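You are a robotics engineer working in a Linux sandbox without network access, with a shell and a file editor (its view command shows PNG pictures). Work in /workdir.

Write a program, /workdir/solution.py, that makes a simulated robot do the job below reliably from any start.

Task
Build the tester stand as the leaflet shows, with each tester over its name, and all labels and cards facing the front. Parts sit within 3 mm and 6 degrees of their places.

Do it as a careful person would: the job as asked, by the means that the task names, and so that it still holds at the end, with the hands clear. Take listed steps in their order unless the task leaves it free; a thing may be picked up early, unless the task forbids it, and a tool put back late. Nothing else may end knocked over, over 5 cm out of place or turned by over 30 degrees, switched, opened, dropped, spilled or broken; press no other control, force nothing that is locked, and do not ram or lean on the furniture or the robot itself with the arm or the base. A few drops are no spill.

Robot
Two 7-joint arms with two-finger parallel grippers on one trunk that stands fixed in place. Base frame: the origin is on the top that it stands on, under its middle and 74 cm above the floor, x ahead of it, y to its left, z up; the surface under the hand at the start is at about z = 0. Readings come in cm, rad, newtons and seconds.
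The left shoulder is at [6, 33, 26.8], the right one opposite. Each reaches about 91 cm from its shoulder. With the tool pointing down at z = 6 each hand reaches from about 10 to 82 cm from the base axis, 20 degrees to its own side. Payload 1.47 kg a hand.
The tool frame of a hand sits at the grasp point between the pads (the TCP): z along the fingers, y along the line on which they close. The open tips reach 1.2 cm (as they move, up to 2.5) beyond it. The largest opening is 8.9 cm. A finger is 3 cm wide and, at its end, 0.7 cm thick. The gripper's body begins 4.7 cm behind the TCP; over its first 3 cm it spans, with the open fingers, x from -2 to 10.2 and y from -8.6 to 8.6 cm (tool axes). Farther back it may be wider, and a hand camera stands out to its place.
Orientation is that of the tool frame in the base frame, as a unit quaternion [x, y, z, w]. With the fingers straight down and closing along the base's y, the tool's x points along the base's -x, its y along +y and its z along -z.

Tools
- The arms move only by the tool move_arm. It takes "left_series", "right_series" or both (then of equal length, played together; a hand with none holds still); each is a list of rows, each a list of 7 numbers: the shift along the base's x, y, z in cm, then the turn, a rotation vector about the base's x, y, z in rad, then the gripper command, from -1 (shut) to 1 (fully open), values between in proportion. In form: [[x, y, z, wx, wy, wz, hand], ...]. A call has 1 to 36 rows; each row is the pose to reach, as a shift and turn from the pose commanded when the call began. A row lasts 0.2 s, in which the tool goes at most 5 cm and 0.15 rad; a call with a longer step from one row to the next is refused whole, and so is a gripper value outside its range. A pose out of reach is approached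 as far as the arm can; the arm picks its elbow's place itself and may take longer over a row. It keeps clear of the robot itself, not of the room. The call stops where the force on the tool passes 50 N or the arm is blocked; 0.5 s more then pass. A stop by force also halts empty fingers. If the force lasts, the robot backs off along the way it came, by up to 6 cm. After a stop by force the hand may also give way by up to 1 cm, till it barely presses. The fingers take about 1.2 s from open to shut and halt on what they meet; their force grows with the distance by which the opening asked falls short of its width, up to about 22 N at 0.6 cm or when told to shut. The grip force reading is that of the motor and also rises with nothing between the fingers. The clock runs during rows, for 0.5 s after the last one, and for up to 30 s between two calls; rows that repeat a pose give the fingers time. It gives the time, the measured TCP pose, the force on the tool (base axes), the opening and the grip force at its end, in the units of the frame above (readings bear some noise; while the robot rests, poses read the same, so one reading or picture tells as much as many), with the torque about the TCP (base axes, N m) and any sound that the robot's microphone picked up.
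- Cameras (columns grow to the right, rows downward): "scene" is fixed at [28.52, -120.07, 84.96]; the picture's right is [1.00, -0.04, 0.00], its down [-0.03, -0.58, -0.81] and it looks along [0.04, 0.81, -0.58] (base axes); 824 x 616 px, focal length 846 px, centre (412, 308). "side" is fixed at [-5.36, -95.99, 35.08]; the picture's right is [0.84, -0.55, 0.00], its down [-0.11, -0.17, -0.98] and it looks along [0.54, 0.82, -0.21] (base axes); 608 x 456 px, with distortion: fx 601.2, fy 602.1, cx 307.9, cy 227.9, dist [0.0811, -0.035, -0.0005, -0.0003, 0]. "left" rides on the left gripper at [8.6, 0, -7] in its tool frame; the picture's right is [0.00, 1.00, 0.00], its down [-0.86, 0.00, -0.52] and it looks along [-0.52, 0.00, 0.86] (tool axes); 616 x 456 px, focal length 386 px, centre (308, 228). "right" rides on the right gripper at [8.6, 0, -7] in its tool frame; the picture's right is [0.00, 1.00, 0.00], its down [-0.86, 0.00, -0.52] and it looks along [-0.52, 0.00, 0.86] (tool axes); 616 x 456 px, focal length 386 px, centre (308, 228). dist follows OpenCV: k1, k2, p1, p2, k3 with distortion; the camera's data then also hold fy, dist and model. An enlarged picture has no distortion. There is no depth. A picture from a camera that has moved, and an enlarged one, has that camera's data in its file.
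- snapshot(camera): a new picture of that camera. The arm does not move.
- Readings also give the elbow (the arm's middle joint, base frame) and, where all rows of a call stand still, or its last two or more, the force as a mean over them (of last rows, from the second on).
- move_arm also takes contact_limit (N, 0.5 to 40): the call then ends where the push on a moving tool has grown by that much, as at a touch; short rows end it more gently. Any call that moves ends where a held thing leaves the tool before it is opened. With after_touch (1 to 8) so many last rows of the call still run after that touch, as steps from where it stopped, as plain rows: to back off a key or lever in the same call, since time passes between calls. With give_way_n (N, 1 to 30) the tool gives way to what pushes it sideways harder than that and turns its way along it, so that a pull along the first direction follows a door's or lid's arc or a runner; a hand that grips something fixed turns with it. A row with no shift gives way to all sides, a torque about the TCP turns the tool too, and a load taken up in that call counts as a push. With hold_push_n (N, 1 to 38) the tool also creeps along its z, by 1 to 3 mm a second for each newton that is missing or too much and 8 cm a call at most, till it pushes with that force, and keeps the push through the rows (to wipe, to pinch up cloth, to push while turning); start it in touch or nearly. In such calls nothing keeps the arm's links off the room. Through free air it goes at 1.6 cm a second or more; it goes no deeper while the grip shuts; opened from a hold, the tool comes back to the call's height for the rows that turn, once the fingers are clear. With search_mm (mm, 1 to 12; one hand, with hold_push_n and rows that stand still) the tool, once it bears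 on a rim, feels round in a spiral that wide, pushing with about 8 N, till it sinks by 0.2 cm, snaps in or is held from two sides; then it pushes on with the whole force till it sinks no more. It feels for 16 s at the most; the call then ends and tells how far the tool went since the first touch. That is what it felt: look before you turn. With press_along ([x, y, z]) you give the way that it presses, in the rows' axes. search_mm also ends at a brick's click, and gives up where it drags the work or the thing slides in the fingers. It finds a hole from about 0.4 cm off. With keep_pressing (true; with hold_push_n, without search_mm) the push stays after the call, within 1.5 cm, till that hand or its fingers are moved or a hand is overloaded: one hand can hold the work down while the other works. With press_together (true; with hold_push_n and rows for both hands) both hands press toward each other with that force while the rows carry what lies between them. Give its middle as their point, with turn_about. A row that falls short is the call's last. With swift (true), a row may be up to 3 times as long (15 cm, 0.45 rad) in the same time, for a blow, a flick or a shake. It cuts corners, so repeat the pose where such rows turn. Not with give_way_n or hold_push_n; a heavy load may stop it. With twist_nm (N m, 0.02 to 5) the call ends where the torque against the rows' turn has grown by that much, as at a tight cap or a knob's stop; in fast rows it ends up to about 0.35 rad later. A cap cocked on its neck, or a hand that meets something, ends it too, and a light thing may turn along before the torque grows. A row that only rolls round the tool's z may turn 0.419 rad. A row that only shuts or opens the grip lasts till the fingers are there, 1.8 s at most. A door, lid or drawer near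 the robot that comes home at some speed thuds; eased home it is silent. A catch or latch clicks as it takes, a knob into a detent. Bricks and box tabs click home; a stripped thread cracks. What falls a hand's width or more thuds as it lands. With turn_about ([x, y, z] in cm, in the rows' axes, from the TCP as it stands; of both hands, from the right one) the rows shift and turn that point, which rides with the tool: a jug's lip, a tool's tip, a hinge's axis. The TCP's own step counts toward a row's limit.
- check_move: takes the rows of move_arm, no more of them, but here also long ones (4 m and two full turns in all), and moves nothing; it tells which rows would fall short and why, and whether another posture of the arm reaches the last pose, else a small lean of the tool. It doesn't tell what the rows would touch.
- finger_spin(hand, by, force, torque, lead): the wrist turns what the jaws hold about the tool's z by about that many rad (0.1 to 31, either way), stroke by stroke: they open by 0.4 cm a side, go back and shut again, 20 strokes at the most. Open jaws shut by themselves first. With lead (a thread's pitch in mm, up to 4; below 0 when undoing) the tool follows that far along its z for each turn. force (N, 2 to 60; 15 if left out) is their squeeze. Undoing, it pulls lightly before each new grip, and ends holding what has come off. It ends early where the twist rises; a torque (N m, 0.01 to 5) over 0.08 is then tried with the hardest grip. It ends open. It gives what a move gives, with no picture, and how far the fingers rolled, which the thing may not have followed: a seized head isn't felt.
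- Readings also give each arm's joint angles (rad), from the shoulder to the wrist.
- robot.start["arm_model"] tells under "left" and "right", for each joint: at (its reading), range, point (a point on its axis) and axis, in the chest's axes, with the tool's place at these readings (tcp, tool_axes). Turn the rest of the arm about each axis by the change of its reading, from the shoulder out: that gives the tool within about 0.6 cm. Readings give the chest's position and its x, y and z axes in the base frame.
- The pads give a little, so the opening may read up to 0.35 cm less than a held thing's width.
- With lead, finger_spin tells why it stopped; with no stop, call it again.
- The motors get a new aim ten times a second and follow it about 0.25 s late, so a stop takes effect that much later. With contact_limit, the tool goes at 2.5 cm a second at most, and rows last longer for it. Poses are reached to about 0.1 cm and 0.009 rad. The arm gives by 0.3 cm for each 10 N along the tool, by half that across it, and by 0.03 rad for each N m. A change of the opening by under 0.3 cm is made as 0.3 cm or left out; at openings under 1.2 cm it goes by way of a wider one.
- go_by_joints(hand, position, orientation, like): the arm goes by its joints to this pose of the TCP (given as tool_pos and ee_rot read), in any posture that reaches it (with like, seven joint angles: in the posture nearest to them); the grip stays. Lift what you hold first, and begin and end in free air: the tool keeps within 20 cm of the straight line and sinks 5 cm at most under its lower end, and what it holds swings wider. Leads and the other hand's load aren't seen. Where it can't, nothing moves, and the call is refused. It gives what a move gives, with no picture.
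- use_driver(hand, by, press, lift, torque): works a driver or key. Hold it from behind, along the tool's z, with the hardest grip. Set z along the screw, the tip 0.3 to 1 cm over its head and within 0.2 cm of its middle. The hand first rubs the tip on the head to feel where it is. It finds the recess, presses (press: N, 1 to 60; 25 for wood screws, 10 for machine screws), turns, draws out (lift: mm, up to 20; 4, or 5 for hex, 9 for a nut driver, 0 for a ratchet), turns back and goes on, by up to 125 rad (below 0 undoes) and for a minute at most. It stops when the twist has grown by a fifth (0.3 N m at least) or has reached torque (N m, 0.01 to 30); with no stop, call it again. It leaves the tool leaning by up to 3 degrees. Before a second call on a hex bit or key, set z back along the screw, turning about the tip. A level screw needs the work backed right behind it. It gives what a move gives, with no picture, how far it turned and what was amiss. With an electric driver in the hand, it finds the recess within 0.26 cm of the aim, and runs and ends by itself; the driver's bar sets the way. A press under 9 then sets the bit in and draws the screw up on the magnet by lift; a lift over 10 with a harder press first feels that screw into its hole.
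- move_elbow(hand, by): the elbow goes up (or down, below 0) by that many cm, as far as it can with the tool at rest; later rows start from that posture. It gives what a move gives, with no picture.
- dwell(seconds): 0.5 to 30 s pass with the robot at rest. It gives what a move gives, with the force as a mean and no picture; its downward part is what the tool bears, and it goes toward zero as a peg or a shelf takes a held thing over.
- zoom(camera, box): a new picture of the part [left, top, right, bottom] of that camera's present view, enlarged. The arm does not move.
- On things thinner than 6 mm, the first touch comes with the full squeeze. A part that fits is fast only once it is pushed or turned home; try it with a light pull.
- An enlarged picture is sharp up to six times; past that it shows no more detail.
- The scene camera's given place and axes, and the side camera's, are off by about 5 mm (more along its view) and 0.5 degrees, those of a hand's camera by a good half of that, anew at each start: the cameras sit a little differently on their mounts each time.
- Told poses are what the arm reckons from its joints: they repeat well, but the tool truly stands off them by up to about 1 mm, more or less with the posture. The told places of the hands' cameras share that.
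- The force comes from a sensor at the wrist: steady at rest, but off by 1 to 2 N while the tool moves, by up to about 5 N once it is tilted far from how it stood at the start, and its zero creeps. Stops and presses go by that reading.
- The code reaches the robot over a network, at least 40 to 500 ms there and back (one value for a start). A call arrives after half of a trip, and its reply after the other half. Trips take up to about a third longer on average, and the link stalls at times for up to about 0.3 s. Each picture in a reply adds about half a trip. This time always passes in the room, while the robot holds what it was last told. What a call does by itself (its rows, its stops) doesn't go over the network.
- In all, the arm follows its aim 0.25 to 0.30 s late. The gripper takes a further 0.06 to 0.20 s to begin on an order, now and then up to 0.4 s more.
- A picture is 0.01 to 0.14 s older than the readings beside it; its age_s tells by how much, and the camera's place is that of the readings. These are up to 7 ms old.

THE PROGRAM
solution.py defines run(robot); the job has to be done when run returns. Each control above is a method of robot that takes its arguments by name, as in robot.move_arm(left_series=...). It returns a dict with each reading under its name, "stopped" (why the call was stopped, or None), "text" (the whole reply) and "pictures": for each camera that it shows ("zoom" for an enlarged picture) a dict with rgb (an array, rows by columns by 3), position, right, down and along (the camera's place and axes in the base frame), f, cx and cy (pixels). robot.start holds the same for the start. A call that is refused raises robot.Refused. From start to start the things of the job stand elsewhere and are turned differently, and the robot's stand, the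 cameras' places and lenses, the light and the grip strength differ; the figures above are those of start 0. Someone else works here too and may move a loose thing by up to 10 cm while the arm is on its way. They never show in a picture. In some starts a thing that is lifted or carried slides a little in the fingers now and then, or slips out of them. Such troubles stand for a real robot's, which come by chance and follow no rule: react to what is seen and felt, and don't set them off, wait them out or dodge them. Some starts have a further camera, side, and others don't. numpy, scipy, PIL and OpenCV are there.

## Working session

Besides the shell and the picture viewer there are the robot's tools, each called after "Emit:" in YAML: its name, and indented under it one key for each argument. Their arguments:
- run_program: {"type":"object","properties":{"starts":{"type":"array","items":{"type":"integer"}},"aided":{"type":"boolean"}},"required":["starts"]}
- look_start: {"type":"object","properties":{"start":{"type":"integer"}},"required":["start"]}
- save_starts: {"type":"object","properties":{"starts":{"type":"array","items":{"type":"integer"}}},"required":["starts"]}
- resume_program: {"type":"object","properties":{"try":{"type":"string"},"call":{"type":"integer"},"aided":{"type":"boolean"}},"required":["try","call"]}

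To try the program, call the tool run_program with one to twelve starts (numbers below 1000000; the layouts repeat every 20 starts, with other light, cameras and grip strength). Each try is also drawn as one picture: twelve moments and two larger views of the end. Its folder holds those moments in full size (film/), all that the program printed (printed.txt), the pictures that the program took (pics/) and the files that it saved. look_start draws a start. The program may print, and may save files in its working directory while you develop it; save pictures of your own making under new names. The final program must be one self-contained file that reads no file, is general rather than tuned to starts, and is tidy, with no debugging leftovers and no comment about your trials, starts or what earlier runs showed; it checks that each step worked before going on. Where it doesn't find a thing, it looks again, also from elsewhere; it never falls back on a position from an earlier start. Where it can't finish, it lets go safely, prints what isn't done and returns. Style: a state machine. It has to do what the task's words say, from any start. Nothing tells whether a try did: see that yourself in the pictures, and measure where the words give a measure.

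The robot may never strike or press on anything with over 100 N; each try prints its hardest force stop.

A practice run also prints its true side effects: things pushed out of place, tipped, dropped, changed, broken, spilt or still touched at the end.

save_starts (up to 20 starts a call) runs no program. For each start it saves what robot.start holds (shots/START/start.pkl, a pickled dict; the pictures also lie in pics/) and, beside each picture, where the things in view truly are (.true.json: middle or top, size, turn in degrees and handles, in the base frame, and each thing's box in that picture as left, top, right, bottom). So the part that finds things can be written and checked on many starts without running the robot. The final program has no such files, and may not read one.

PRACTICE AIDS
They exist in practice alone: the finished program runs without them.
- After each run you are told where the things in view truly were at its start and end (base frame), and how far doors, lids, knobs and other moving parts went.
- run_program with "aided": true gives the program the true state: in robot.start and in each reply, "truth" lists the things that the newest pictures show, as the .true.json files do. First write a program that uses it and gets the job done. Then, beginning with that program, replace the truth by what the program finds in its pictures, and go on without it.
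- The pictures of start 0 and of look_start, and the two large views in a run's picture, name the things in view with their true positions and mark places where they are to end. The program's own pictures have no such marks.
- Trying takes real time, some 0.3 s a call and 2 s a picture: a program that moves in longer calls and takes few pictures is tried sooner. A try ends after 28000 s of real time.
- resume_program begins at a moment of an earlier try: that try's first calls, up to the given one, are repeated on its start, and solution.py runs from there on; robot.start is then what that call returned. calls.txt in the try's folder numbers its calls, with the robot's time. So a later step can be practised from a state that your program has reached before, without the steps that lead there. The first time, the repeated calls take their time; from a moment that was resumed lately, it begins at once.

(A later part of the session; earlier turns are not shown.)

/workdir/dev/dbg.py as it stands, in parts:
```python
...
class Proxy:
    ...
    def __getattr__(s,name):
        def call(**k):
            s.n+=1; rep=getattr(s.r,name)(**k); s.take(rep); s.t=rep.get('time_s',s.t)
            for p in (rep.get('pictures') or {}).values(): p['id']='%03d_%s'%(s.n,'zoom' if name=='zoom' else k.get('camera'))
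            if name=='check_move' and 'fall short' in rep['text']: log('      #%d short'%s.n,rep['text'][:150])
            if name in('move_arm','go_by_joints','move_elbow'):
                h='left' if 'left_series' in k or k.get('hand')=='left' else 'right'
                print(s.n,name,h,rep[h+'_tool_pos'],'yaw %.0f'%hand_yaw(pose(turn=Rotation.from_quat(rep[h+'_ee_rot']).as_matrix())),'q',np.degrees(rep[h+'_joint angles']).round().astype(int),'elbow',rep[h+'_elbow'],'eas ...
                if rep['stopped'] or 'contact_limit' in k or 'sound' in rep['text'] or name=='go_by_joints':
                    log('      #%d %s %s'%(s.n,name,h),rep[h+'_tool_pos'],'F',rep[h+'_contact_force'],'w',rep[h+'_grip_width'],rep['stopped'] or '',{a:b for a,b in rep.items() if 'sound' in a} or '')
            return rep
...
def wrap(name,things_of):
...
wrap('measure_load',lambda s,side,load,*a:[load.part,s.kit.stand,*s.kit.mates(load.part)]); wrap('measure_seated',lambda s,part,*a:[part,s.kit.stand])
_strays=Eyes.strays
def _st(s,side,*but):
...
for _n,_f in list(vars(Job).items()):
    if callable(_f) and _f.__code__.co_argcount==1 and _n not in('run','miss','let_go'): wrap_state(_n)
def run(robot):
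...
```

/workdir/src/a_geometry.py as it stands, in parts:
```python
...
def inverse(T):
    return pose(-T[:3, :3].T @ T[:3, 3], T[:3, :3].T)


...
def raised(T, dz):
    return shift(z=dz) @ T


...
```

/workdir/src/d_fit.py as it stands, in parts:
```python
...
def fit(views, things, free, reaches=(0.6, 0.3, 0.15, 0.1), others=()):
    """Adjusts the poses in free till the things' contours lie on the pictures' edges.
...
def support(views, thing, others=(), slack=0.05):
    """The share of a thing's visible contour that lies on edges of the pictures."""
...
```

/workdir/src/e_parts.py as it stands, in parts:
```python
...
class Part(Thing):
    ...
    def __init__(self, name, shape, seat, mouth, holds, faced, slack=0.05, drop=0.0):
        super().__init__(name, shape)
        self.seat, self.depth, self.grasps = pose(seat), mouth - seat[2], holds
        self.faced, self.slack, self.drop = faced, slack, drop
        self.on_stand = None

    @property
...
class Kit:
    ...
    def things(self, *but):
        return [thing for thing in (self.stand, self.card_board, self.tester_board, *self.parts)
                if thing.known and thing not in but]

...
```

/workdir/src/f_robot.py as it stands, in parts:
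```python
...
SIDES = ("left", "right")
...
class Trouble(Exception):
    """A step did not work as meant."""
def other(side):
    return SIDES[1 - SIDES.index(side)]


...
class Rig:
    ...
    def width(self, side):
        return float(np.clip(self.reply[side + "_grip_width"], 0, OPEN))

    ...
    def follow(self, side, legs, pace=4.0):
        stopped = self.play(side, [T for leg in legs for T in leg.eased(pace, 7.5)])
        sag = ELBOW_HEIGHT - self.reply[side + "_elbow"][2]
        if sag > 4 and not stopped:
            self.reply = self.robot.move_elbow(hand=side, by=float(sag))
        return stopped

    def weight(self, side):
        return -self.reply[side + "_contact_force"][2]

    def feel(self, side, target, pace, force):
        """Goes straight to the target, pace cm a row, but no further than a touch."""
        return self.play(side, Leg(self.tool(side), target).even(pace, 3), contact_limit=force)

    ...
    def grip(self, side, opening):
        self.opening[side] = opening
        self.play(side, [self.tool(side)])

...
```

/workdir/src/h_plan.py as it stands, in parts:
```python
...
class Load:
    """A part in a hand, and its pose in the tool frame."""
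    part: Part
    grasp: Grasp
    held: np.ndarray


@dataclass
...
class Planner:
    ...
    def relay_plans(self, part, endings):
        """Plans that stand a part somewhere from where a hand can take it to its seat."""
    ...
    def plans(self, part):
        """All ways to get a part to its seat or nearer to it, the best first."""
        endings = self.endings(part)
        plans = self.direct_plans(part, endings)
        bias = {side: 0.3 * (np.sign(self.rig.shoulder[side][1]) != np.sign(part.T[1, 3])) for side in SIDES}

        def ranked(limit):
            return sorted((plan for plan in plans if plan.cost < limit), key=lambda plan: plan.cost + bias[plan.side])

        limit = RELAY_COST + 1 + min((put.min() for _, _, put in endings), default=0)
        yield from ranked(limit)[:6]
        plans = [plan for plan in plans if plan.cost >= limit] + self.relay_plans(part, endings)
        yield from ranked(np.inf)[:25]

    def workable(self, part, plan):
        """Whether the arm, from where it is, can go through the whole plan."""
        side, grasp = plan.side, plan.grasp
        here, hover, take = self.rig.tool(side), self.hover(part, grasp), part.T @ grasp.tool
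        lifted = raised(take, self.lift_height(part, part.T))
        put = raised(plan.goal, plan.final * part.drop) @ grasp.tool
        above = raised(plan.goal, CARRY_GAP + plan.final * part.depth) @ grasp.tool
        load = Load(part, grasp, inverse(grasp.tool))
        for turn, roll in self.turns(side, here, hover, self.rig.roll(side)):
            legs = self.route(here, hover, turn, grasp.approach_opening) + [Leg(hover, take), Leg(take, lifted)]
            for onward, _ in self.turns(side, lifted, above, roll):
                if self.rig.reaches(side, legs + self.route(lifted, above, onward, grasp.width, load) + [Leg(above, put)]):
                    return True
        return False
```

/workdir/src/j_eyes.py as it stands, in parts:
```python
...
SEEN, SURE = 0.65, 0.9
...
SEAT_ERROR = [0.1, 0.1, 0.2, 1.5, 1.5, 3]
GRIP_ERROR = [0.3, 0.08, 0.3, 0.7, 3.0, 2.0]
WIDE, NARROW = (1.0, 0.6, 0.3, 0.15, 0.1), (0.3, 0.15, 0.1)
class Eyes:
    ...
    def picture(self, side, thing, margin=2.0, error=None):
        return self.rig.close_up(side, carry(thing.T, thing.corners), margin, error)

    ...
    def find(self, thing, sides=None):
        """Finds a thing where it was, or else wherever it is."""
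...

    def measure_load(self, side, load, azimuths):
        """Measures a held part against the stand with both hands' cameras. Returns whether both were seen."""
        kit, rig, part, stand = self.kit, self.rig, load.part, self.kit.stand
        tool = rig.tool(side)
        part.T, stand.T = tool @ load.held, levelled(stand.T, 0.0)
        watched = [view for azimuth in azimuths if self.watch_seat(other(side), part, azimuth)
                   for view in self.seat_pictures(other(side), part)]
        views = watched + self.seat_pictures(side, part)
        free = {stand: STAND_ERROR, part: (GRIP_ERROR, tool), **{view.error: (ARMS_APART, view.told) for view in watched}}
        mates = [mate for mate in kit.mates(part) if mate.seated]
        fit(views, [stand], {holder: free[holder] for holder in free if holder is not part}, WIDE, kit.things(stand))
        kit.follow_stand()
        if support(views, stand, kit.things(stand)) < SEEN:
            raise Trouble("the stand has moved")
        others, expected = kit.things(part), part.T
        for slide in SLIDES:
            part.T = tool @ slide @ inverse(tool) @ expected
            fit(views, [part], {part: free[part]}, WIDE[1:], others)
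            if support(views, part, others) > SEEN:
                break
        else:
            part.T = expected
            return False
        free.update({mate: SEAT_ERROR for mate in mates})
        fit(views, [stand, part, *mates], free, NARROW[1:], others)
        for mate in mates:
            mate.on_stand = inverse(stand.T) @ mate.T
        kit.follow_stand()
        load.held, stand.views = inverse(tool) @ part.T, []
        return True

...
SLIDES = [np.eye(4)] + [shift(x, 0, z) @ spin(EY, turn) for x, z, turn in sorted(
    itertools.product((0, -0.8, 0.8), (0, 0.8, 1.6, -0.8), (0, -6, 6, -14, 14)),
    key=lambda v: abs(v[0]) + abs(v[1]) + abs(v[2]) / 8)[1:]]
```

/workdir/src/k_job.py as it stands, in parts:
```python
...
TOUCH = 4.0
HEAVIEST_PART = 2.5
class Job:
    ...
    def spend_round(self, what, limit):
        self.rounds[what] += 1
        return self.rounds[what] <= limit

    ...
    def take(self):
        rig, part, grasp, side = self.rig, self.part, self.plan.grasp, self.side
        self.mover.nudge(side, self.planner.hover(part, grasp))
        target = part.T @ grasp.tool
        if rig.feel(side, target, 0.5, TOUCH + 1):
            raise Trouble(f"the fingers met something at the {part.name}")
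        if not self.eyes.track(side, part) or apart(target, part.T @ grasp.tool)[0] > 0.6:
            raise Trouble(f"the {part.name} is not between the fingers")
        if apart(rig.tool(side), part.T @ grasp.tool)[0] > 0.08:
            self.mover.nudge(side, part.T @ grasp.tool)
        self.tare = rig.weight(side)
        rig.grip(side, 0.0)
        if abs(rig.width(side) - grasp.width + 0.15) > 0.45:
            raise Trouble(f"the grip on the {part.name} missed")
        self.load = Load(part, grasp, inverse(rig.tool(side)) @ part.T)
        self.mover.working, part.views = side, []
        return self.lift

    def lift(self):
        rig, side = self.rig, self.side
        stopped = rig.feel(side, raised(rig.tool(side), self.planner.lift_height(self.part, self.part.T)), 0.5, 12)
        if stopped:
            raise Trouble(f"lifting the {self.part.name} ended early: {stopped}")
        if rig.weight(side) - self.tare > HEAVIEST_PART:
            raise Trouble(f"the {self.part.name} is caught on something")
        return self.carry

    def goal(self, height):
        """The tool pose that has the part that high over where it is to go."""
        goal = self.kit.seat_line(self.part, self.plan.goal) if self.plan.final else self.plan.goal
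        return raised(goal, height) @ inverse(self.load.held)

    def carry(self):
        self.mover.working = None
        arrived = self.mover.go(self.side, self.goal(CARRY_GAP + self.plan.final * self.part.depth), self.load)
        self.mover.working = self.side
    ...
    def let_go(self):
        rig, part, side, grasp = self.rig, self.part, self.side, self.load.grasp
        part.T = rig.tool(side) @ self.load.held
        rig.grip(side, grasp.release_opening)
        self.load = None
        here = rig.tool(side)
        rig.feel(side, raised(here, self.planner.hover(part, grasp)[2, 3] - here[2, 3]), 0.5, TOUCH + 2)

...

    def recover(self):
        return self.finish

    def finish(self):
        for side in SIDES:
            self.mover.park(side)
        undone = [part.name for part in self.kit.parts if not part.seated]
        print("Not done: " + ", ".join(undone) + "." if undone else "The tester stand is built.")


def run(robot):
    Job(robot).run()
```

```bash
cd /workdir && cut -c1-200 runs/009_start0/log.txt | sed -n '15,200p'; cat runs/009_start0/arm.txt | cut -c1-150
```

```text
    #65 track hand lotion right -> True [ 26.74 -28.24   0.62] y-90.4 t0.2 err [0.05 0.04 0.08] dyaw -0.4 sup [1.0]
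  mounts [array([-0.04, -0.32,  0.15,  0.25, -0.05,  0.06]), array([-0.12,  0.16, -0.09, -0.06, -0.1 ,  0.22])]
#65 t=86 rt=43 CHOOSE 
#65 t=86 rt=43 LOCATE right post
    #69 track right post left -> True [30.29 22.47  0.7 ] y-93.4 t0.2 err [ 0.    0.06 -0.1 ] dyaw -0.4 sup [1.0]
#69 t=94 rt=45 MAKE_PLAN right post
  plan left cost 0.1 w 1.6 yaw -3>2 lean -0 final
#73 t=100 rt=48 APPROACH right post
    #77 strays [] {'stand': 0.98, 'card bo': 0.94, 'right p': 0.97, 'left po': 0.93, 'header ': 1.0, 'price t': 0.99}
    #78 track right post left -> True [30.26 22.42  0.73] y-93.3 t0.3 err [-0.01  0.01 -0.07] dyaw -0.3 sup [0.99]
#78 t=104 rt=52 TAKE right post
      #80 move_arm left [30.32, 22.37, 9.68] F [0.0, -1.0, 0.1] w 3.4  
    #81 track right post left -> True [30.22 22.41  0.67] y-93.2 t0.2 err [-0.06  0.   -0.13] dyaw -0.2 sup [0.96]
  width 1.59 held-nominal [ 0.06  0.01  0.07 -0.1  -0.01 -0.02]
#82 t=113 rt=55 LIFT right post
      #83 move_arm left [30.29, 22.42, 13.75] F [0.3, -0.1, -0.6] w 1.59  
  weight 0.7
#83 t=115 rt=56 CARRY right post
#85 t=119 rt=58 ALIGN right post
    #97 measure_load right post left -> True [ 32.1  -10.4    4.92] y-89.4 t0.2 err [-0.01 -0.09  0.02] dyaw -1.4 sup [0.89, 0.95, 0.97, 0.97, 0.92, 0.89]
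    #97 measure_load stand left -> True [27.32 -1.37  0.04] y-87.6 t0.0 err [-0.08 -0.07  0.04] dyaw 0.4 sup [0.96, 0.98, 0.94, 0.95, 0.89, 0.97]
    #111 measure_load right post left -> True [ 31.85 -10.4    2.9 ] y-86.1 t0.5 err [-0.11  0.02  0.  ] dyaw -0.1 sup [0.97, 0.97, 0.88, 0.97, 0.96, 0.96]
    #111 measure_load stand left -> True [27.31 -1.35  0.04] y-87.6 t0.0 err [-0.09 -0.05  0.04] dyaw 0.4 sup [0.92, 0.92, 0.93, 0.98, 0.94, 0.97]
  miss 0.026 held-nominal [ 0.08 -0.04  0.02  0.22 -0.1   0.25]
#112 t=152 rt=82 INSERT right post
      #113 move_arm left [32.01, -10.38, 9.44] F [0.1, -0.6, 0.3] w 1.59 stopped in row 21 (left hand): the force on the tool changed by as much as was asked; the commanded pose now lies on the row's 
  left -0.02
#113 t=157 rt=84 RELEASE right post
      #115 move_arm left [31.97, -10.35, 15.82] F [0.3, -0.7, 0.1] w 2.63  
#115 t=162 rt=86 VERIFY right post
    #119 measure_seated right post  -> True [ 31.92 -10.33   0.37] y-87.1 t0.1 err [-0.07 -0.03 -0.03] dyaw -0.1 sup [0.98, 0.99, 0.88, 1.0]
    #119 measure_seated stand  -> True [27.31 -1.35  0.04] y-87.6 t0.0 err [-0.09 -0.05  0.04] dyaw 0.4 sup [0.96, 0.99, 0.96, 0.97]
  on stand [-0.01  0.   -0.07 -0.07  0.06  0.45]
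#119 t=162 rt=88 CHOOSE right post
#119 t=162 rt=88 LOCATE left post
    #122 track left post left -> True [30.99 35.46  0.66] y-93.1 t0.1 err [-0.01  0.05 -0.14] dyaw -0.1 sup [0.8]
#122 t=168 rt=91 MAKE_PLAN left post
  plan left cost 0.6 w 1.6 yaw -3>2 lean -0 final
#125 t=173 rt=93 APPROACH left post
    #129 strays [] {'card bo': 0.92, 'left po': 0.98, 'header ': 1.0, 'price t': 1.0}
    #130 track left post left -> True [31.04 35.39  0.72] y-93.0 t0.2 err [ 0.06 -0.01 -0.08] dyaw -0.0 sup [0.99]
#130 t=177 rt=97 TAKE left post
      #132 move_arm left [31.11, 35.41, 9.72] F [0.5, -1.0, 0.2] w 3.44  
    #133 track left post left -> True [31.   35.38  0.65] y-92.7 t0.3 err [ 0.02 -0.02 -0.15] dyaw 0.3 sup [0.94]
  width 1.59 held-nominal [ 0.04 -0.01 -0.03  0.24  0.15 -0.25]
#135 t=188 rt=102 LIFT left post
      #136 move_arm left [31.03, 35.39, 13.7] F [0.2, -0.7, 0.0] w 1.55  
  weight 0.2
#136 t=190 rt=103 CARRY left post
      #138 move_arm left [31.01, 35.1, 13.67] F [0.1, -0.9, 0.2] w 0.0 stopped in row 1 (left hand): the held thing left the tool; the commanded pose is now the measured one 
  TROUBLE the left hand was stopped on its way: stopped in row 1 (left hand): the held thing left the tool; the commanded pose is now the measured one
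#138 t=191 rt=104 RECOVER left post
#138 t=191 rt=104 FINISH left post
2 move_arm right [33.98, -47.94, 40.06] yaw 0 q [  57  -56  -42  112  -36  111 -164] elbow [-3.09, -53.52, 46.4] easy 167
4 move_arm left [16.51, -0.04, 33.29] yaw -0 q [  90  -27  -14  124   -6   82 -101] elbow [7.29, 41.5, 55.31] easy -93
8 move_arm left [27.24, -1.28, 26.94] yaw -0 q [  86   -8  -33  117    8   79 -128] elbow [8.8, 33.01, 56.39] easy -114
11 move_arm left [25.83, 5.0, 25.92] yaw 163 q [ 56 -27   0 137  -1  69  38] elbow [1.28, 39.91, 55.41] easy 53
12 move_arm left [24.72, 9.69, 25.18] yaw -75 q [ 30 -45  14 151  17  65 140] elbow [-9.59, 40.61, 50.98] easy 168
15 move_arm left [19.04, 3.53, 26.51] yaw 124 q [ 67 -22  -2 131   1  81   9] elbow [3.8, 38.51, 55.99] easy 24
16 move_arm left [14.68, -1.23, 27.63] yaw 0 q [ 91 -26  -7 134 -14  71 -91] elbow [6.69, 41.11, 55.4] easy -82
19 move_arm left [25.9, -8.32, 26.72] yaw 75 q [ 76  -4 -11 114  -1  69 -41] elbow [7.79, 30.0, 56.39] easy -26
22 move_arm left [24.77, 25.97, 35.07] yaw -0 q [  80  -58  -34  129  -17  111 -123] elbow [5.08, 55.8, 45.9] easy -149
23 move_elbow left [24.75, 25.95, 35.06] yaw -0 q [  59  -48  -26  130   -9  107 -138] elbow [-1.59, 50.39, 49.83] easy -149
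35 move_arm left [33.99, 47.86, 39.97] yaw -0 q [  57  -56  -42  112  -36  111 -164] elbow [-3.21, 53.41, 46.41] easy 167
37 move_arm right [16.79, -1.31, 33.41] yaw -0 q [  65  -28    5  126    2   82 -111] elbow [1.7, -41.1, 55.11] easy -94
40 move_arm right [26.77, -1.17, 26.45] yaw 0 q [  60  -11   -9  122   10   79 -132] elbow [6.5, -33.9, 56.6] easy -115
43 move_arm right [25.31, 6.01, 26.42] yaw -75 q [ 55  -8   8 119   1  68 -42] elbow [6.1, -31.6, 56.5] easy -26
46 move_arm right [14.07, -1.08, 27.22] yaw -0 q [ 73 -31   8 139  -6  70 -98] elbow [2.11, -42.99, 54.6] easy -81
49 move_arm right [19.81, -7.42, 25.84] yaw -161 q [ 37 -31  17 138  14  81  28] elbow [-3.68, -38.4, 54.4] easy 53
50 move_arm right [24.32, -12.19, 24.8] yaw 75 q [  8 -56  28 153  31  75 123] elbow [-15.72, -33.41, 47.09] easy 164
53 move_arm right [24.62, -18.98, 30.6] yaw -122 q [ 48 -54  -8 146  -5  84 -15] elbow [-7.41, -49.0, 48.01] easy -8
54 move_arm right [24.74, -24.07, 35.08] yaw -0 q [  92  -62  -37  128  -19  112 -113] elbow [10.01, -56.7, 44.4] easy -145
55 move_elbow right [24.73, -24.06, 35.06] yaw -0 q [  68  -49  -28  129  -10  107 -132] elbow [1.19, -51.69, 49.48] easy -145
67 move_arm left [19.73, 22.46, 33.38] yaw 0 q [  55  -62   -8  143   -7   99 -130] elbow [-6.79, 52.7, 45.1] easy -128
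68 move_elbow left [19.74, 22.47, 33.37] yaw 0 q [  44  -61   -3  143   -3   98 -138] elbow [-10.4, 49.28, 45.6] easy -128
71 move_arm right [34.0, -47.88, 39.97] yaw -0 q [  64  -61  -42  111  -40  116 -159] elbow [-1.38, -55.8, 44.42] easy 167
72 move_elbow right [33.99, -47.83, 40.0] yaw -0 q [  42  -46  -39  114  -28  104 -175] elbow [-5.39, -47.81, 49.99] easy 167
74 move_arm left [19.73, 22.48, 33.37] yaw 0 q [  44  -61   -3  143   -3   98 -138] elbow [-10.39, 49.41, 45.5] easy -128
76 move_arm left [30.35, 22.49, 16.11] yaw -3 q [  42  -40  -18  161  -14   58 -148] elbow [-3.99, 44.2, 52.49] easy -145
79 move_arm left [30.31, 22.34, 16.2] yaw -3 q [  42  -39  -18  160  -14   59 -148] elbow [-3.8, 44.09, 52.61] easy -145
80 move_arm left [30.32, 22.37, 9.68] yaw -3 q [  42  -30  -21  167  -16   43 -148] elbow [-0.51, 41.42, 54.6] easy -145
82 move_arm left [30.32, 22.4, 9.74] yaw -3 q [  42  -30  -21  167  -16   43 -148] elbow [-0.51, 41.42, 54.6] easy -145
83 move_arm left [30.29, 22.42, 13.75] yaw -3 q [  42  -37  -19  163  -14   53 -148] elbow [-3.01, 43.39, 53.19] easy -145
85 move_arm left [32.11, -10.37, 13.9] yaw 2 q [  60   13   -1  116    1   51 -119] elbow [11.88, 22.99, 54.21] easy -104
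87 move_arm right [28.99, -34.11, 34.51] yaw -164 q [ -1 -44   0 133  -1  96 -17] elbow [-10.5, -32.6, 51.6] easy -2
88 move_arm right [24.82, -22.89, 29.96] yaw 60 q [-36 -76  25 148  36 103 100] elbow [-14.91, -15.31, 38.5] easy 156
89 move_elbow right [24.85, -22.89, 29.96] yaw 60 q [ 12 -63   5 152  12  85 134] elbow [-17.41, -37.62, 44.6] easy 156
93 move_arm right [32.08, -29.07, 26.96] yaw 90 q [ 20 -47 -22 148   5  75  94] elbow [-10.5, -41.0, 50.29] easy 96
98 move_arm left [31.98, -10.31, 11.92] yaw 4 q [  60   14   -1  118    1   48 -117] elbow [12.21, 22.3, 53.9] easy -102
99 move_arm left [31.98, -10.31, 11.95] yaw 4 q [  60   14   -1  118    1   48 -117] elbow [12.19, 22.4, 53.9] easy -102
100 move_arm left [32.01, -10.35, 11.92] yaw 4 q [  60   15   -1  118    1   48 -118] elbow [12.39, 22.29, 53.8] easy -102
102 move_arm right [31.93, -29.22, 26.97] yaw 90 q [ 20 -47 -22 148   4  76  93] elbow [-10.59, -41.0, 50.2] easy 95
106 move_arm right [24.7, -22.91, 29.96] yaw 60 q [ 13 -63   5 151  11  85 135] elbow [-17.4, -37.79, 44.6] easy 156
107 move_elbow right [24.71, -22.92, 29.96] yaw 60 q [ 13 -63   5 151  11  85 135] elbow [-17.4, -37.79, 44.6] easy 156
112 move_arm left [32.0, -10.36, 11.94] yaw 3 q [  60   15   -1  117    0   48 -118] elbow [12.3, 22.19, 53.79] easy -103
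113 move_arm left [32.01, -10.38, 9.44] yaw 3 q [  60   17   -1  118    0   45 -118] elbow [12.98, 21.29, 53.3] easy -103
114 move_arm left [32.01, -10.38, 9.44] yaw 3 q [  60   17   -1  118    0   45 -118] elbow [13.01, 21.2, 53.31] easy -103
115 move_arm left [31.97, -10.35, 15.82] yaw 3 q [  59   11    0  115    0   54 -118] elbow [11.58, 23.7, 54.5] easy -103
121 move_arm left [28.83, 34.84, 35.07] yaw 15 q [  37  -43  -28  126  -11  106 -149] elbow [-5.47, 44.89, 51.5] easy -157
124 move_arm right [33.99, -47.91, 40.03] yaw -0 q [-16 -29  -8 116  -4  94 157] elbow [-3.68, -31.11, 54.91] easy 167
126 move_arm left [28.84, 34.81, 35.07] yaw 15 q [  37  -43  -28  126  -11  106 -149] elbow [-5.47, 44.89, 51.5] easy -157
128 move_arm left [30.98, 35.46, 16.08] yaw -3 q [  35  -52  -39  162  -33   68 -160] elbow [-9.01, 47.6, 48.0] easy -173
131 move_arm left [31.05, 35.37, 16.17] yaw -3 q [  35  -53  -39  162  -32   67 -160] elbow [-9.21, 47.59, 47.8] easy -174
132 move_arm left [31.11, 35.41, 9.72] yaw -3 q [  35  -43  -47  167  -39   52 -160] elbow [-5.89, 46.1, 50.71] easy -173
134 move_arm left [31.05, 35.35, 9.62] yaw -3 q [  35  -43  -47  168  -39   52 -159] elbow [-5.89, 46.1, 50.71] easy -173
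135 move_arm left [31.05, 35.35, 9.62] yaw -3 q [  35  -43  -47  168  -39   52 -159] elbow [-6.01, 46.08, 50.7] easy -173
136 move_arm left [31.03, 35.39, 13.7] yaw -3 q [  35  -49  -42  164  -35   62 -160] elbow [-8.1, 47.1, 48.89] easy -173
138 move_arm left [31.01, 35.1, 13.67] yaw -3 q [  35  -49  -41  164  -34   62 -160] elbow [-8.0, 47.12, 48.98] easy -172
140 move_arm left [34.01, 47.84, 39.95] yaw -0 q [  59  -57  -42  112  -37  112 -163] elbow [-2.69, 54.01, 46.0] easy 167
```

```bash
cd /workdir && python3 - <<'E'
p='src/f_robot.py'; s=open(p).read()
s=s.replace("if sag > 4 and","if sag > 8 and"); open(p,'w').write(s)
p='src/j_eyes.py'; s=open(p).read()
s=s.replace('''        others, expected = kit.things(part), part.T
        for slide in SLIDES:
            part.T = tool @ slide @ inverse(tool) @ expected
            fit(views, [part], {part: free[part]}, WIDE[1:], others)
            if support(views, part, others) > SEEN:
                break
        else:
            part.T = expected
            return False
        free.update({mate: SEAT_ERROR for mate in mates})
        fit(views, [stand, part, *mates], free, NARROW[1:], others)
''','''        if not self.fit_load(tool, load, views):
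            return False
        free.update({mate: SEAT_ERROR for mate in mates})
        fit(views, [stand, part, *mates], free, NARROW[1:], kit.things())
''')
s=s.replace('''    def measure_load(''','''    def fit_load(self, tool, load, views):
        """Finds how a part lies in the fingers, where it may have slid. Returns whether it is there."""
        part, others = load.part, self.kit.things(load.part)
        best, best_pose = SEEN, None
        for slide in SLIDES:
            part.T = tool @ slide @ load.held
            fit(views, [part], {part: (GRIP_ERROR, tool)}, WIDE[1:], others)
            score = support(views, part, others)
            if score > best + 0.02:
                best, best_pose = score, part.T
            if best > SURE - 0.05:
                break
        part.T = tool @ load.held if best_pose is None else best_pose
        load.held = inverse(tool) @ part.T
        return best_pose is not None

    def check_load(self, side, load):
        """Looks whether a hand still holds its part, and how."""
        tool = self.rig.tool(side)
        load.part.T = tool @ load.held
        return self.fit_load(tool, load, [self.picture(side, load.part, 3.0)])

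    def measure_load(''')
open(p,'w').write(s)

p='src/h_plan.py'; s=open(p).read()
s=s.replace('''    grasp: Grasp
    held: np.ndarray
''','''    grasp: Grasp
    held: np.ndarray
    origin: np.ndarray
''')
s=s.replace("load = Load(part, grasp, inverse(grasp.tool))","load = Load(part, grasp, inverse(grasp.tool), part.T)")
s=s.replace("        plans = [plan for plan in plans if plan.cost >= limit] + self.relay_plans(part, endings)\n","        plans = [plan for plan in plans if plan.cost >= limit]\n        if part.stands_alone:\n            plans += self.relay_plans(part, endings)\n")
open(p,'w').write(s)
p='src/e_parts.py'; s=open(p).read()
s=s.replace("        self.on_stand = None\n","        self.stands_alone = self.corners[-1, 1] > 0.5\n        self.on_stand = None\n")
open(p,'w').write(s)

p='src/k_job.py'; s=open(p).read()
s=s.replace("inverse(rig.tool(side)) @ part.T)\n        self.mover.working","inverse(rig.tool(side)) @ part.T, part.T)\n        self.mover.working")
s=s.replace('''        if rig.weight(side) - self.tare > HEAVIEST_PART:
            raise Trouble(f"the {self.part.name} is caught on something")
        return self.carry
''','''        if rig.weight(side) - self.tare > HEAVIEST_PART:
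            rig.feel(side, self.load.origin @ inverse(self.load.held), 0.2, TOUCH)
            self.let_go()
            raise Trouble(f"the {self.part.name} was caught on something")
        if not self.holds():
            raise Trouble(f"the {self.part.name} did not come up")
        return self.carry

    def holds(self):
        return (abs(self.rig.width(self.side) - self.load.grasp.width + 0.15) < 0.45
                and self.eyes.check_load(self.side, self.load))
''')
s=s.replace('''    def recover(self):
        return self.finish
''','''    def recover(self):
        """Goes on with a part that is still held, or else gets the hands clear and looks anew."""
        if not self.spend_round("recover", 8):
            return self.finish
        if self.load and self.holds():
            self.withdraw(self.side)
            self.eyes.find(self.kit.stand, [other(self.side)])
            return self.carry
        if self.load:
            self.part.T, self.load = self.load.origin, None
        self.mover.working = None
        for side in SIDES:
            if self.rig.opening[side] == 0:
                self.rig.grip(side, self.plan.grasp.release_opening)
            self.withdraw(side)
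        return self.choose if all(thing.known for thing in self.kit.parts) else self.survey

    def withdraw(self, side):
        here = self.rig.tool(side)
        if here[2, 3] < 22:
            self.rig.feel(side, raised(here, 22 - here[2, 3]), 0.5, 12)
''')
open(p,'w').write(s)
p='dev/dbg.py'; s=open(p).read()
s=s.replace("'run','miss','let_go'","'run','miss','let_go','holds'")
s=s.replace("_strays=Eyes","wrap('check_load',lambda s,side,load:[load.part])\n_strays=Eyes")
s=s.replace("rep['stopped'] or '',","(rep['stopped'] or '')[:75],")
open(p,'w').write(s)
E
python3 dev/build.py dbg.py aid.py
```

```text
1770 lines
```

Emit:
run_program:
  starts: [0]
  aided: true

```text
start 0: the program ran to its end; ended at 1551 s after 1134 calls; force stops 0; side effects: none; picture: runs/010_start0/film.png
truly, at the start (base frame, cm): tester stand middle [27.4, -1.3, 1.2], turned -88.0 degrees; plinth middle [25.0, -17.7, 2.2], turned -179.0 degrees; night lotion tester middle [36.3, -28.3, 5.9], turned -90.0 degrees; hand lotion tester middle [26.7, -28.3, 5.4], turned -90.0 degrees; foot talc tester middle [36.3, -19.0, 4.8], turned -90.0 degrees; grooved post middle [31.0, 35.4, 5.8], turned -93.0 degrees; grooved post middle [30.3, 22.4, 5.8], turned -93.0 degrees; header card middle [37.3, 28.5, 9.3], turned -93.0 degrees; price ticket middle [25.4, 29.2, 2.7], turned -93.0 degrees; tester board middle [31.5, -23.5, 0.3], turned -90.0 degrees; tester stand leaflet middle [60.8, -35.9, 13.3], turned -92.0 degrees; baby t-shirt middle [54.1, 3.0, 3.8], its own corners (two of the hem, then the upper outer ends) [[49.3, -0.6, 0.6], [52.6, 0.8, 0.6], [62.3, -2.1, 1.1], [50.5, 12.2, 0.5]], the middle of its top edge [62.2, 7.5, 1.1], 24% lying open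; card board middle [31.2, 28.9, 1.9], turned -93.0 degrees; linen basket middle [53.5, 4.0, 3.5], turned -90.0 degrees
truly, at the end (base frame, cm): tester stand middle [27.4, -1.3, 1.2], turned -88.0 degrees; plinth middle [27.3, -1.4, 3.2], turned -88.0 degrees; night lotion tester middle [27.3, -1.4, 8.6], turned -87.0 degrees; hand lotion tester middle [26.7, -28.3, 5.4], turned -90.0 degrees; foot talc tester middle [36.3, -19.0, 4.8], turned -90.0 degrees; grooved post middle [31.2, 8.0, 5.4], turned -88.0 degrees; grooved post middle [32.0, -10.3, 5.4], turned -87.0 degrees; header card middle [31.6, -1.3, 10.9], turned -88.0 degrees; price ticket middle [25.4, 29.2, 2.7], turned -93.0 degrees; pump head middle [31.0, -72.0, 18.9], turned -90.0 degrees; screw collar middle [31.0, -70.0, 13.5], turned -90.0 degrees; lotion pump middle [31.0, -70.0, 12.0], turned -90.0 degrees; bulk lotion bottle middle [31.0, -70.0, 6.9], turned -90.0 degrees; tester stand leaflet middle [60.8, -35.9, 13.3], turned -92.0 degrees; card board middle [31.2, 28.9, 1.9], turned -93.0 degrees
Trouble: the header card does not come to rest over its seat.
The night lotion does not sit right.
The night lotion does not sit right.
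The night lotion does not sit right.
The night lotion does not sit right.
The night lotion does not sit right.
The night lotion does not sit right.
The night lotion does not sit right.
The night lotion does not sit right.
The night lotion does not sit right.
The night lotion does not sit right.
The night lotion does not sit right.
The night lotion does not sit right.
Not done: night lotion, foot talc, hand lotion, price ticket.
```

```bash
cd /workdir && cut -c1-190 runs/010_start0/log.txt | awk '/LOCATE left post/{f=1} f' | grep -v "strays\|MAKE_PLAN\|CHOOSE\|measure_load stand\|measure_seated stand" | head -150 | sed 's/move_arm //; s/stopped in row//; s/(left hand): the force on the tool changed by.*/touch/; s/(right hand): the force on the tool changed by.*/touch/'
```

```text
#119 t=163 rt=84 LOCATE left post
    #122 track left post left -> True [31.   35.45  0.67] y-93.3 t0.1 err [ 0.01  0.05 -0.13] dyaw -0.3 sup [0.78]
  plan left cost 0.6 w 1.6 yaw -3>2 lean -0 final
#125 t=174 rt=89 APPROACH left post
    #130 track left post left -> True [31.06 35.42  0.73] y-93.2 t0.1 err [ 0.07  0.02 -0.07] dyaw -0.2 sup [0.97]
#130 t=178 rt=92 TAKE left post
      #132 left [31.08, 35.43, 9.76] F [0.3, -0.7, 0.1] w 3.44  
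    #133 track left post left -> True [31.   35.41  0.66] y-92.6 t0.2 err [ 0.02  0.01 -0.14] dyaw 0.4 sup [0.94]
  width 1.59 held-nominal [-0.02 -0.01 -0.06 -0.01 -0.01 -0.17]
#135 t=189 rt=96 LIFT left post
      #136 left [30.97, 35.42, 13.64] F [0.1, -0.9, -0.5] w 1.59  
    #137 check_load left post left -> True [30.89 35.42  4.9 ] y-92.8 t0.4 err [-0.08  0.02  0.1 ] dyaw 0.2 sup [0.91]
  weight 0.8
#137 t=191 rt=97 CARRY left post
#139 t=194 rt=99 ALIGN left post
    #152 measure_load left post left -> True [31.25  7.97  5.01] y-88.6 t0.2 err [-0.06 -0.01  0.11] dyaw -0.6 sup [0.87, 0.99, 0.95, 1.0, 0.95, 0.97]
    #166 measure_load left post left -> True [31.25  7.91  3.02] y-87.8 t0.1 err [-0.05  0.01  0.12] dyaw -0.8 sup [0.92, 0.98, 0.88, 0.98, 0.95, 0.95]
  miss 0.015 held-nominal [-0.02 -0.03 -0.3   0.05 -0.09  1.11]
#167 t=231 rt=125 INSERT left post
      #168 left [31.25, 7.97, 9.21] F [0.2, -0.8, 0.6] w 1.59  20 touch
  left 0.04
#168 t=236 rt=127 RELEASE left post
      #170 left [31.23, 8.0, 15.95] F [-0.2, -0.8, 0.2] w 2.63  
#170 t=240 rt=129 VERIFY left post
    #174 measure_seated left post  -> True [31.21  7.99  0.45] y-86.2 t0.2 err [-0.08 -0.01  0.05] dyaw 0.8 sup [0.96, 0.96, 0.75, 0.95]
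  on stand [-0.01 -0.03 -0.02 -0.06  0.01  1.5 ]
#174 t=240 rt=132 LOCATE header card
    #177 track header card left -> True [37.48 28.57  0.7 ] y-93.2 t0.1 err [ 0.17  0.06 -0.1 ] dyaw -0.2 sup [0.99]
    #180 track header card left -> True [37.53 28.66  0.78] y-93.2 t0.2 err [ 0.2   0.15 -0.02] dyaw -0.2 sup [0.78]
  plan left cost 0.2 w 0.3 yaw -93>-88 lean -0 final
#184 t=256 rt=138 APPROACH header card
    #190 track header card left -> True [37.3  28.71  0.72] y-93.3 t0.1 err [-0.01  0.21 -0.08] dyaw -0.3 sup [0.97]
#190 t=267 rt=144 TAKE header card
      #192 left [37.29, 28.71, 16.15] F [0.0, -0.6, 0.3] w 2.11  
    #193 track header card left -> True [37.3  28.7   0.71] y-93.3 t0.1 err [ 0.01  0.21 -0.09] dyaw -0.3 sup [0.99]
  width 0.30 held-nominal [ 0.15 -0.03 -0.    0.14  0.55 -0.22]
#194 t=276 rt=148 LIFT header card
      #195 left [37.27, 28.67, 20.66] F [0.2, -0.5, -0.1] w 0.3  
    #196 check_load header card left -> True [37.12 28.72  5.37] y-93.3 t0.8 err [-0.02  0.11  0.07] dyaw -0.3 sup [1.0]
  weight 0.4
#196 t=279 rt=150 CARRY header card
#198 t=284 rt=153 ALIGN header card
    #212 measure_load header card left -> True [31.81 -1.2  13.04] y-87.6 t0.6 err [-0.07  0.04  0.04] dyaw 0.4 ttilt 1 sup [0.76, 0.92, 0.78, 0.89, 0.75, 0.92, 1.0, 0.8, 1.0]
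    #212 measure_load right post left -> True [ 31.94 -10.21   0.38] y-85.4 t0.5 err [-0.07  0.04 -0.02] dyaw 0.6 sup [0.79, 0.0, 0.96, 0.69, 0.0, 0.98, 0.0, 0.0, 0.0]
    #212 measure_load left post left -> True [31.14  8.05  0.43] y-87.0 t0.1 err [-0.15  0.05  0.03] dyaw -0.0 sup [0.85, 0.98, 0.0, 0.87, 0.97, 0.0, 0.0, 0.2, 0.0]
    #230 measure_load header card left -> True [31.59 -1.29 11.13] y-87.6 t0.4 err [-0.01  0.06  0.03] dyaw 0.4 ttilt 1 sup [0.86, 0.98, 0.93, 0.77, 0.85, 0.91, 1.0, 0.98, 1.0]
    #230 measure_load right post left -> True [ 31.96 -10.21   0.36] y-85.3 t0.6 err [-0.05  0.04 -0.04] dyaw 0.7 sup [0.71, 0.0, 0.98, 0.77, 0.0, 0.98, 0.0, 0.0, 0.0]
    #230 measure_load left post left -> True [31.16  8.05  0.4 ] y-87.0 t0.1 err [-0.12  0.06  0.  ] dyaw 0.0 sup [0.84, 0.99, 0.0, 0.84, 0.98, 0.0, 0.0, 0.1, 0.0]
    #245 measure_load header card left -> True [31.56 -0.96 11.12] y-87.6 t0.5 err [-0.05  0.16 -0.08] dyaw 0.4 sup [0.77, 0.82, 0.9, 0.84, 0.89, 0.94, 1.0, 0.98, 1.0]
    #245 measure_load right post left -> True [ 31.95 -10.17   0.35] y-85.2 t0.5 err [-0.06  0.08 -0.05] dyaw 0.8 sup [0.75, 0.0, 0.97, 0.73, 0.0, 0.97, 0.0, 0.0, 0.0]
    #245 measure_load left post left -> True [31.14  8.07  0.37] y-87.0 t0.2 err [-0.15  0.08 -0.03] dyaw -0.0 sup [0.83, 0.99, 0.0, 0.86, 0.99, 0.0, 0.0, 0.0, 0.0]
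    #262 measure_load header card left -> True [31.45 -1.27 11.7 ] y-87.7 t0.3 err [-0.11  0.06  0.5 ] dyaw 0.3 sup [0.83, 1.0, 0.98, 0.75, 1.0, 1.0, 1.0, 0.76, 1.0]
    #262 measure_load right post left -> True [ 31.96 -10.24   0.44] y-85.3 t0.6 err [-0.06  0.01  0.04] dyaw 0.7 sup [0.74, 0.0, 0.99, 0.74, 0.0, 0.96, 0.0, 0.0, 0.0]
    #262 measure_load left post left -> True [31.18  8.07  0.41] y-86.9 t0.1 err [-0.12  0.07  0.01] dyaw 0.1 sup [0.86, 0.99, 0.0, 0.83, 0.97, 0.0, 0.1, 0.3, 0.0]
    #279 measure_load header card left -> True [31.67 -0.97 10.65] y-87.6 t0.7 err [-0.01  0.16  0.05] dyaw 0.4 ttilt 1 sup [0.81, 0.86, 0.87, 0.83, 0.97, 0.94, 0.98, 1.0, 1.0]
    #279 measure_load right post left -> True [ 31.97 -10.21   0.41] y-85.1 t0.5 err [-0.05  0.05  0.01] dyaw 0.9 sup [0.74, 0.0, 0.98, 0.71, 0.0, 0.97, 0.0, 0.0, 0.0]
    #279 measure_load left post left -> True [31.17  8.06  0.42] y-87.0 t0.2 err [-0.12  0.08  0.02] dyaw -0.0 sup [0.85, 0.99, 0.0, 0.83, 0.99, 0.0, 0.0, 0.0, 0.0]
  TROUBLE the header card does not come to rest over its seat
#281 t=442 rt=338 RECOVER header card
    #282 check_load header card left -> True [31.53 -1.   11.35] y-87.6 t0.7 err [0.02 0.11 0.15] dyaw 0.4 sup [1.0]
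    #285 track stand right -> True [27.44 -1.29 -0.02] y-87.6 t0.1 err [ 0.04  0.01 -0.02] dyaw 0.4 sup [0.96]
#285 t=446 rt=341 CARRY header card
#287 t=448 rt=342 ALIGN header card
    #301 measure_load header card left -> True [31.58 -1.35 13.4 ] y-87.7 t0.7 err [-0.08  0.05  0.5 ] dyaw 0.3 ttilt 1 sup [0.72, 1.0, 0.97, 0.81, 1.0, 1.0, 1.0, 0.8, 1.0]
    #301 measure_load right post left -> True [ 31.95 -10.21   0.39] y-85.3 t0.8 err [-0.08  0.03 -0.01] dyaw 0.7 sup [0.76, 0.0, 0.97, 0.68, 0.0, 1.0, 0.0, 0.0, 0.0]
    #301 measure_load left post left -> True [31.15  8.07  0.36] y-87.0 t0.1 err [-0.14  0.07 -0.04] dyaw 0.0 sup [0.82, 0.99, 0.0, 0.92, 0.98, 0.0, 0.0, 0.2, 0.0]
    #319 measure_load header card left -> True [31.59 -1.02 11.13] y-87.7 t0.3 err [-0.15  0.06  0.53] dyaw 0.3 ttilt 1 sup [0.79, 1.0, 0.99, 0.75, 1.0, 0.99, 1.0, 1.0, 1.0]
    #319 measure_load right post left -> True [ 31.94 -10.21   0.39] y-85.2 t0.6 err [-0.08  0.05 -0.01] dyaw 0.8 sup [0.73, 0.0, 0.97, 0.75, 0.0, 0.96, 0.0, 0.0, 0.0]
    #319 measure_load left post left -> True [31.15  8.1   0.34] y-86.9 t0.1 err [-0.16  0.1  -0.06] dyaw 0.1 sup [0.85, 0.98, 0.0, 0.83, 0.98, 0.0, 0.0, 0.0, 0.0]
    #336 measure_load header card left -> True [31.69 -1.08 10.57] y-87.6 t0.6 err [-0.    0.12 -0.03] dyaw 0.4 sup [0.79, 0.79, 0.88, 0.87, 0.98, 0.94, 0.99, 0.9, 1.0]
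    #336 measure_load right post left -> True [ 31.99 -10.16   0.35] y-84.9 t0.6 err [-0.03  0.09 -0.05] dyaw 1.1 sup [0.73, 0.0, 0.95, 0.74, 0.0, 0.97, 0.0, 0.0, 0.0]
    #336 measure_load left post left -> True [31.17  8.08  0.35] y-87.0 t0.3 err [-0.12  0.1  -0.05] dyaw -0.0 sup [0.84, 0.98, 0.0, 0.9, 0.99, 0.0, 0.0, 0.0, 0.0]
    #354 measure_load header card left -> True [31.6  -1.06 11.12] y-87.6 t0.1 err [-0.02  0.13 -0.08] dyaw 0.4 sup [0.86, 1.0, 0.97, 0.73, 0.85, 0.87, 1.0, 0.92, 1.0]
    #354 measure_load right post left -> True [ 31.97 -10.17   0.35] y-85.2 t0.6 err [-0.05  0.09 -0.05] dyaw 0.8 sup [0.73, 0.0, 0.97, 0.74, 0.0, 0.95, 0.0, 0.0, 0.0]
    #354 measure_load left post left -> True [31.15  8.08  0.36] y-86.9 t0.3 err [-0.14  0.1  -0.04] dyaw 0.1 sup [0.86, 0.99, 0.0, 0.84, 0.99, 0.0, 0.0, 0.0, 0.0]
  miss 0.093 held-nominal [ 0.15  0.05 -0.03 -0.2   0.64 -0.14]
#357 t=573 rt=477 INSERT header card
      #358 left [31.58, -1.05, 17.96] F [1.1, -1.0, 0.2] w 0.3  
      #359 left [31.55, -1.08, 17.78] F [0.9, -1.0, 0.8] w 0.3  5 touch
  left -0.08
#359 t=582 rt=482 RELEASE header card
      #361 left [31.49, -1.11, 24.9] F [0.2, -1.1, 0.2] w 1.29  
#361 t=588 rt=484 VERIFY header card
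    #367 measure_seated header card  -> True [31.59 -1.15  2.41] y-87.6 t0.3 err [-0.05  0.13  0.01] dyaw 0.4 sup [0.99, 1.0, 1.0, 0.85, 1.0, 1.0]
  on stand [ 0.02  0.04 -0.02  0.24  0.05  0.05]
#367 t=588 rt=487 LOCATE plinth
    #370 track plinth right -> True [ 25.02 -17.64   0.63] y-179.3 t0.0 err [0.02 0.06 0.03] dyaw -0.3 sup [0.99]
  plan right cost 0.7 w 5.8 yaw -89>2 lean 15 final
#373 t=598 rt=491 APPROACH plinth
    #378 track plinth right -> True [ 24.97 -17.62   0.64] y-179.3 t0.1 err [-0.03  0.07  0.04] dyaw -0.3 sup [1.0]
#378 t=604 rt=494 TAKE plinth
      #380 right [24.96, -17.4, 4.5] F [-0.1, 0.3, 0.6] w 7.58  
    #381 track plinth right -> True [ 24.98 -17.64   0.64] y-179.3 t0.1 err [-0.02  0.06  0.04] dyaw -0.3 sup [0.97]
  width 5.81 held-nominal [ 0.04  0.02  0.02 -0.21 -0.31 -0.46]
#382 t=612 rt=497 LIFT plinth
      #383 right [24.93, -17.37, 6.97] F [0.0, 0.4, -0.5] w 5.81  
    #384 check_load plinth right -> True [ 24.9  -17.63   3.1 ] y-179.6 t0.1 err [-0.01  0.06 -0.  ] dyaw 0.4 sup [0.98]
  weight 1.1
#384 t=614 rt=498 CARRY plinth
#386 t=621 rt=502 ALIGN plinth
    #400 measure_load plinth right -> True [27.2  -1.31  4.9 ] y-87.4 t0.5 err [-0.   -0.03  0.  ] dyaw 0.6 sup [0.96, 0.99, 0.99, 0.96, 0.93, 0.96]
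    #414 measure_load plinth right -> True [27.27 -1.4   2.97] y-87.5 t0.2 err [0.07 0.   0.07] dyaw 0.5 sup [0.99, 0.98, 0.97, 0.97, 0.94, 0.96]
  miss 0.033 held-nominal [-0.02 -0.03 -0.01 -0.14 -0.48 -0.05]
#414 t=655 rt=527 INSERT plinth
      #415 right [26.97, -1.36, 5.52] F [0.5, 0.5, 0.2] w 5.81  15 touch
  left -0.17
#415 t=661 rt=529 RELEASE plinth
      #417 right [26.99, -1.3, 9.95] F [0.0, 0.5, 0.2] w 6.77  
#417 t=665 rt=530 VERIFY plinth
    #421 measure_seated plinth  -> True [27.28 -1.4   1.66] y-87.5 t0.2 err [ 0.08 -0.    0.06] dyaw 0.5 sup [0.93, 0.95, 0.97, 0.99]
  on stand [ 0.02  0.03 -0.2   0.16  0.05  0.09]
#421 t=665 rt=532 LOCATE night lotion
    #424 track night lotion right -> True [ 36.35 -28.24   0.63] y-89.8 t0.2 err [0.06 0.05 0.03] dyaw 0.2 sup [0.99]
    #428 track night lotion right -> True [ 36.3  -28.25   0.59] y-89.6 t0.2 err [ 0.01  0.04 -0.01] dyaw 0.4 sup [1.0]
  plan right cost 1.0 w 4.0 yaw 0>2 lean 15 final
#432 t=681 rt=538 APPROACH night lotion
    #437 track night lotion right -> True [ 36.33 -28.29   0.64] y-89.7 t0.1 err [0.03 0.01 0.04] dyaw 0.3 sup [1.0]
#437 t=686 rt=540 TAKE night lotion
      #439 right [36.13, -28.27, 7.6] F [0.0, 0.4, 0.5] w 5.77  
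    #440 track night lotion right -> True [ 36.35 -28.31   0.65] y-89.6 t0.1 err [ 0.05 -0.01  0.05] dyaw 0.4 sup [1.0]
  width 4.03 held-nominal [-0.05 -0.04  0.04 -0.12 -0.07 -0.15]
#441 t=695 rt=543 LIFT night lotion
      #442 right [36.16, -28.27, 10.04] F [-0.2, 0.6, -0.1] w 4.03  
    #443 check_load night lotion right -> True [ 36.39 -28.32   3.11] y-89.6 t0.2 err [ 0.07 -0.    0.11] dyaw 0.4 sup [0.99]
  weight 0.6
#443 t=697 rt=545 CARRY night lotion
#445 t=703 rt=548 ALIGN night lotion
    #457 measure_load night lotion right -> True [27.23 -1.37  7.61] y-88.6 t0.7 err [-0.06 -0.03  0.11] dyaw -0.6 ttilt 1 sup [0.84, 0.99, 0.7, 0.98, 0.96, 1.0]
    #457 measure_load plinth right -> True [27.27 -1.38  1.63] y-87.5 t0.3 err [0.06 0.01 0.03] dyaw 0.5 sup [0.93, 0.98, 0.88, 0.98, 0.92, 0.96]
    #472 measure_load night lotion right -> True [27.25 -1.31  5.42] y-87.7 t0.9 err [ 0.03 -0.03  0.02] dyaw -0.7 ttilt 1 sup [0.8, 0.99, 0.73, 1.0, 0.91, 0.99]
    #472 measure_load plinth right -> True [27.26 -1.35  1.61] y-87.5 t0.2 err [0.06 0.05 0.01] dyaw 0.5 sup [0.86, 0.94, 0.9, 0.98, 0.92, 0.97]
  miss 0.040 held-nominal [-0.02 -0.01  0.09  0.08  0.21  1.09]
#472 t=727 rt=566 INSERT night lotion
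      #473 right [27.1, -1.34, 10.43] F [0.1, 0.6, -0.2] w 4.03  
  left -0.30
#473 t=734 rt=568 RELEASE night lotion
      #475 right [27.16, -1.39, 19.41] F [0.0, 0.6, 0.1] w 5.03  
#475 t=739 rt=570 VERIFY night lotion
    #479 measure_seated night lotion  -> True [27.24 -1.35  3.43] y-88.0 t0.1 err [-0.07  0.05  0.13] dyaw -1.0 sup [0.91, 1.0, 0.99, 1.0]
  on stand [ 0.02 -0.01 -0.27  0.08 -0.08 -0.46]
#479 t=739 rt=573 LOCATE night lotion
    #485 track night lotion right -> True [27.05 -1.31  3.71] y-87.4 t0.3 err [-0.27  0.08  0.41] dyaw -0.4 sup [0.99]
    #488 track night lotion right -> True [26.91 -1.43  3.56] y-87.2 t0.4 err [-0.42 -0.05  0.26] dyaw -0.2 sup [0.97]
  plan right cost 0.4 w 4.0 yaw 3>2 lean 15 final
#489 t=752 rt=579 APPROACH night lotion
    #494 track night lotion right -> True [27.06 -1.39  3.63] y-87.0 t0.5 err [-0.29 -0.    0.33] dyaw -0.0 sup [0.99]
#494 t=757 rt=582 TAKE night lotion
      #496 right [26.88, -1.52, 10.58] F [-0.2, 0.5, 0.0] w 5.85  
    #497 track night lotion right -> True [27.12 -1.41  3.43] y-85.5 t0.2 err [-0.19 -0.02  0.13] dyaw 1.5 sup [0.99]
  width 4.03 held-nominal [ 0.09 -0.04  0.05 -0.02  0.15 -0.02]
```

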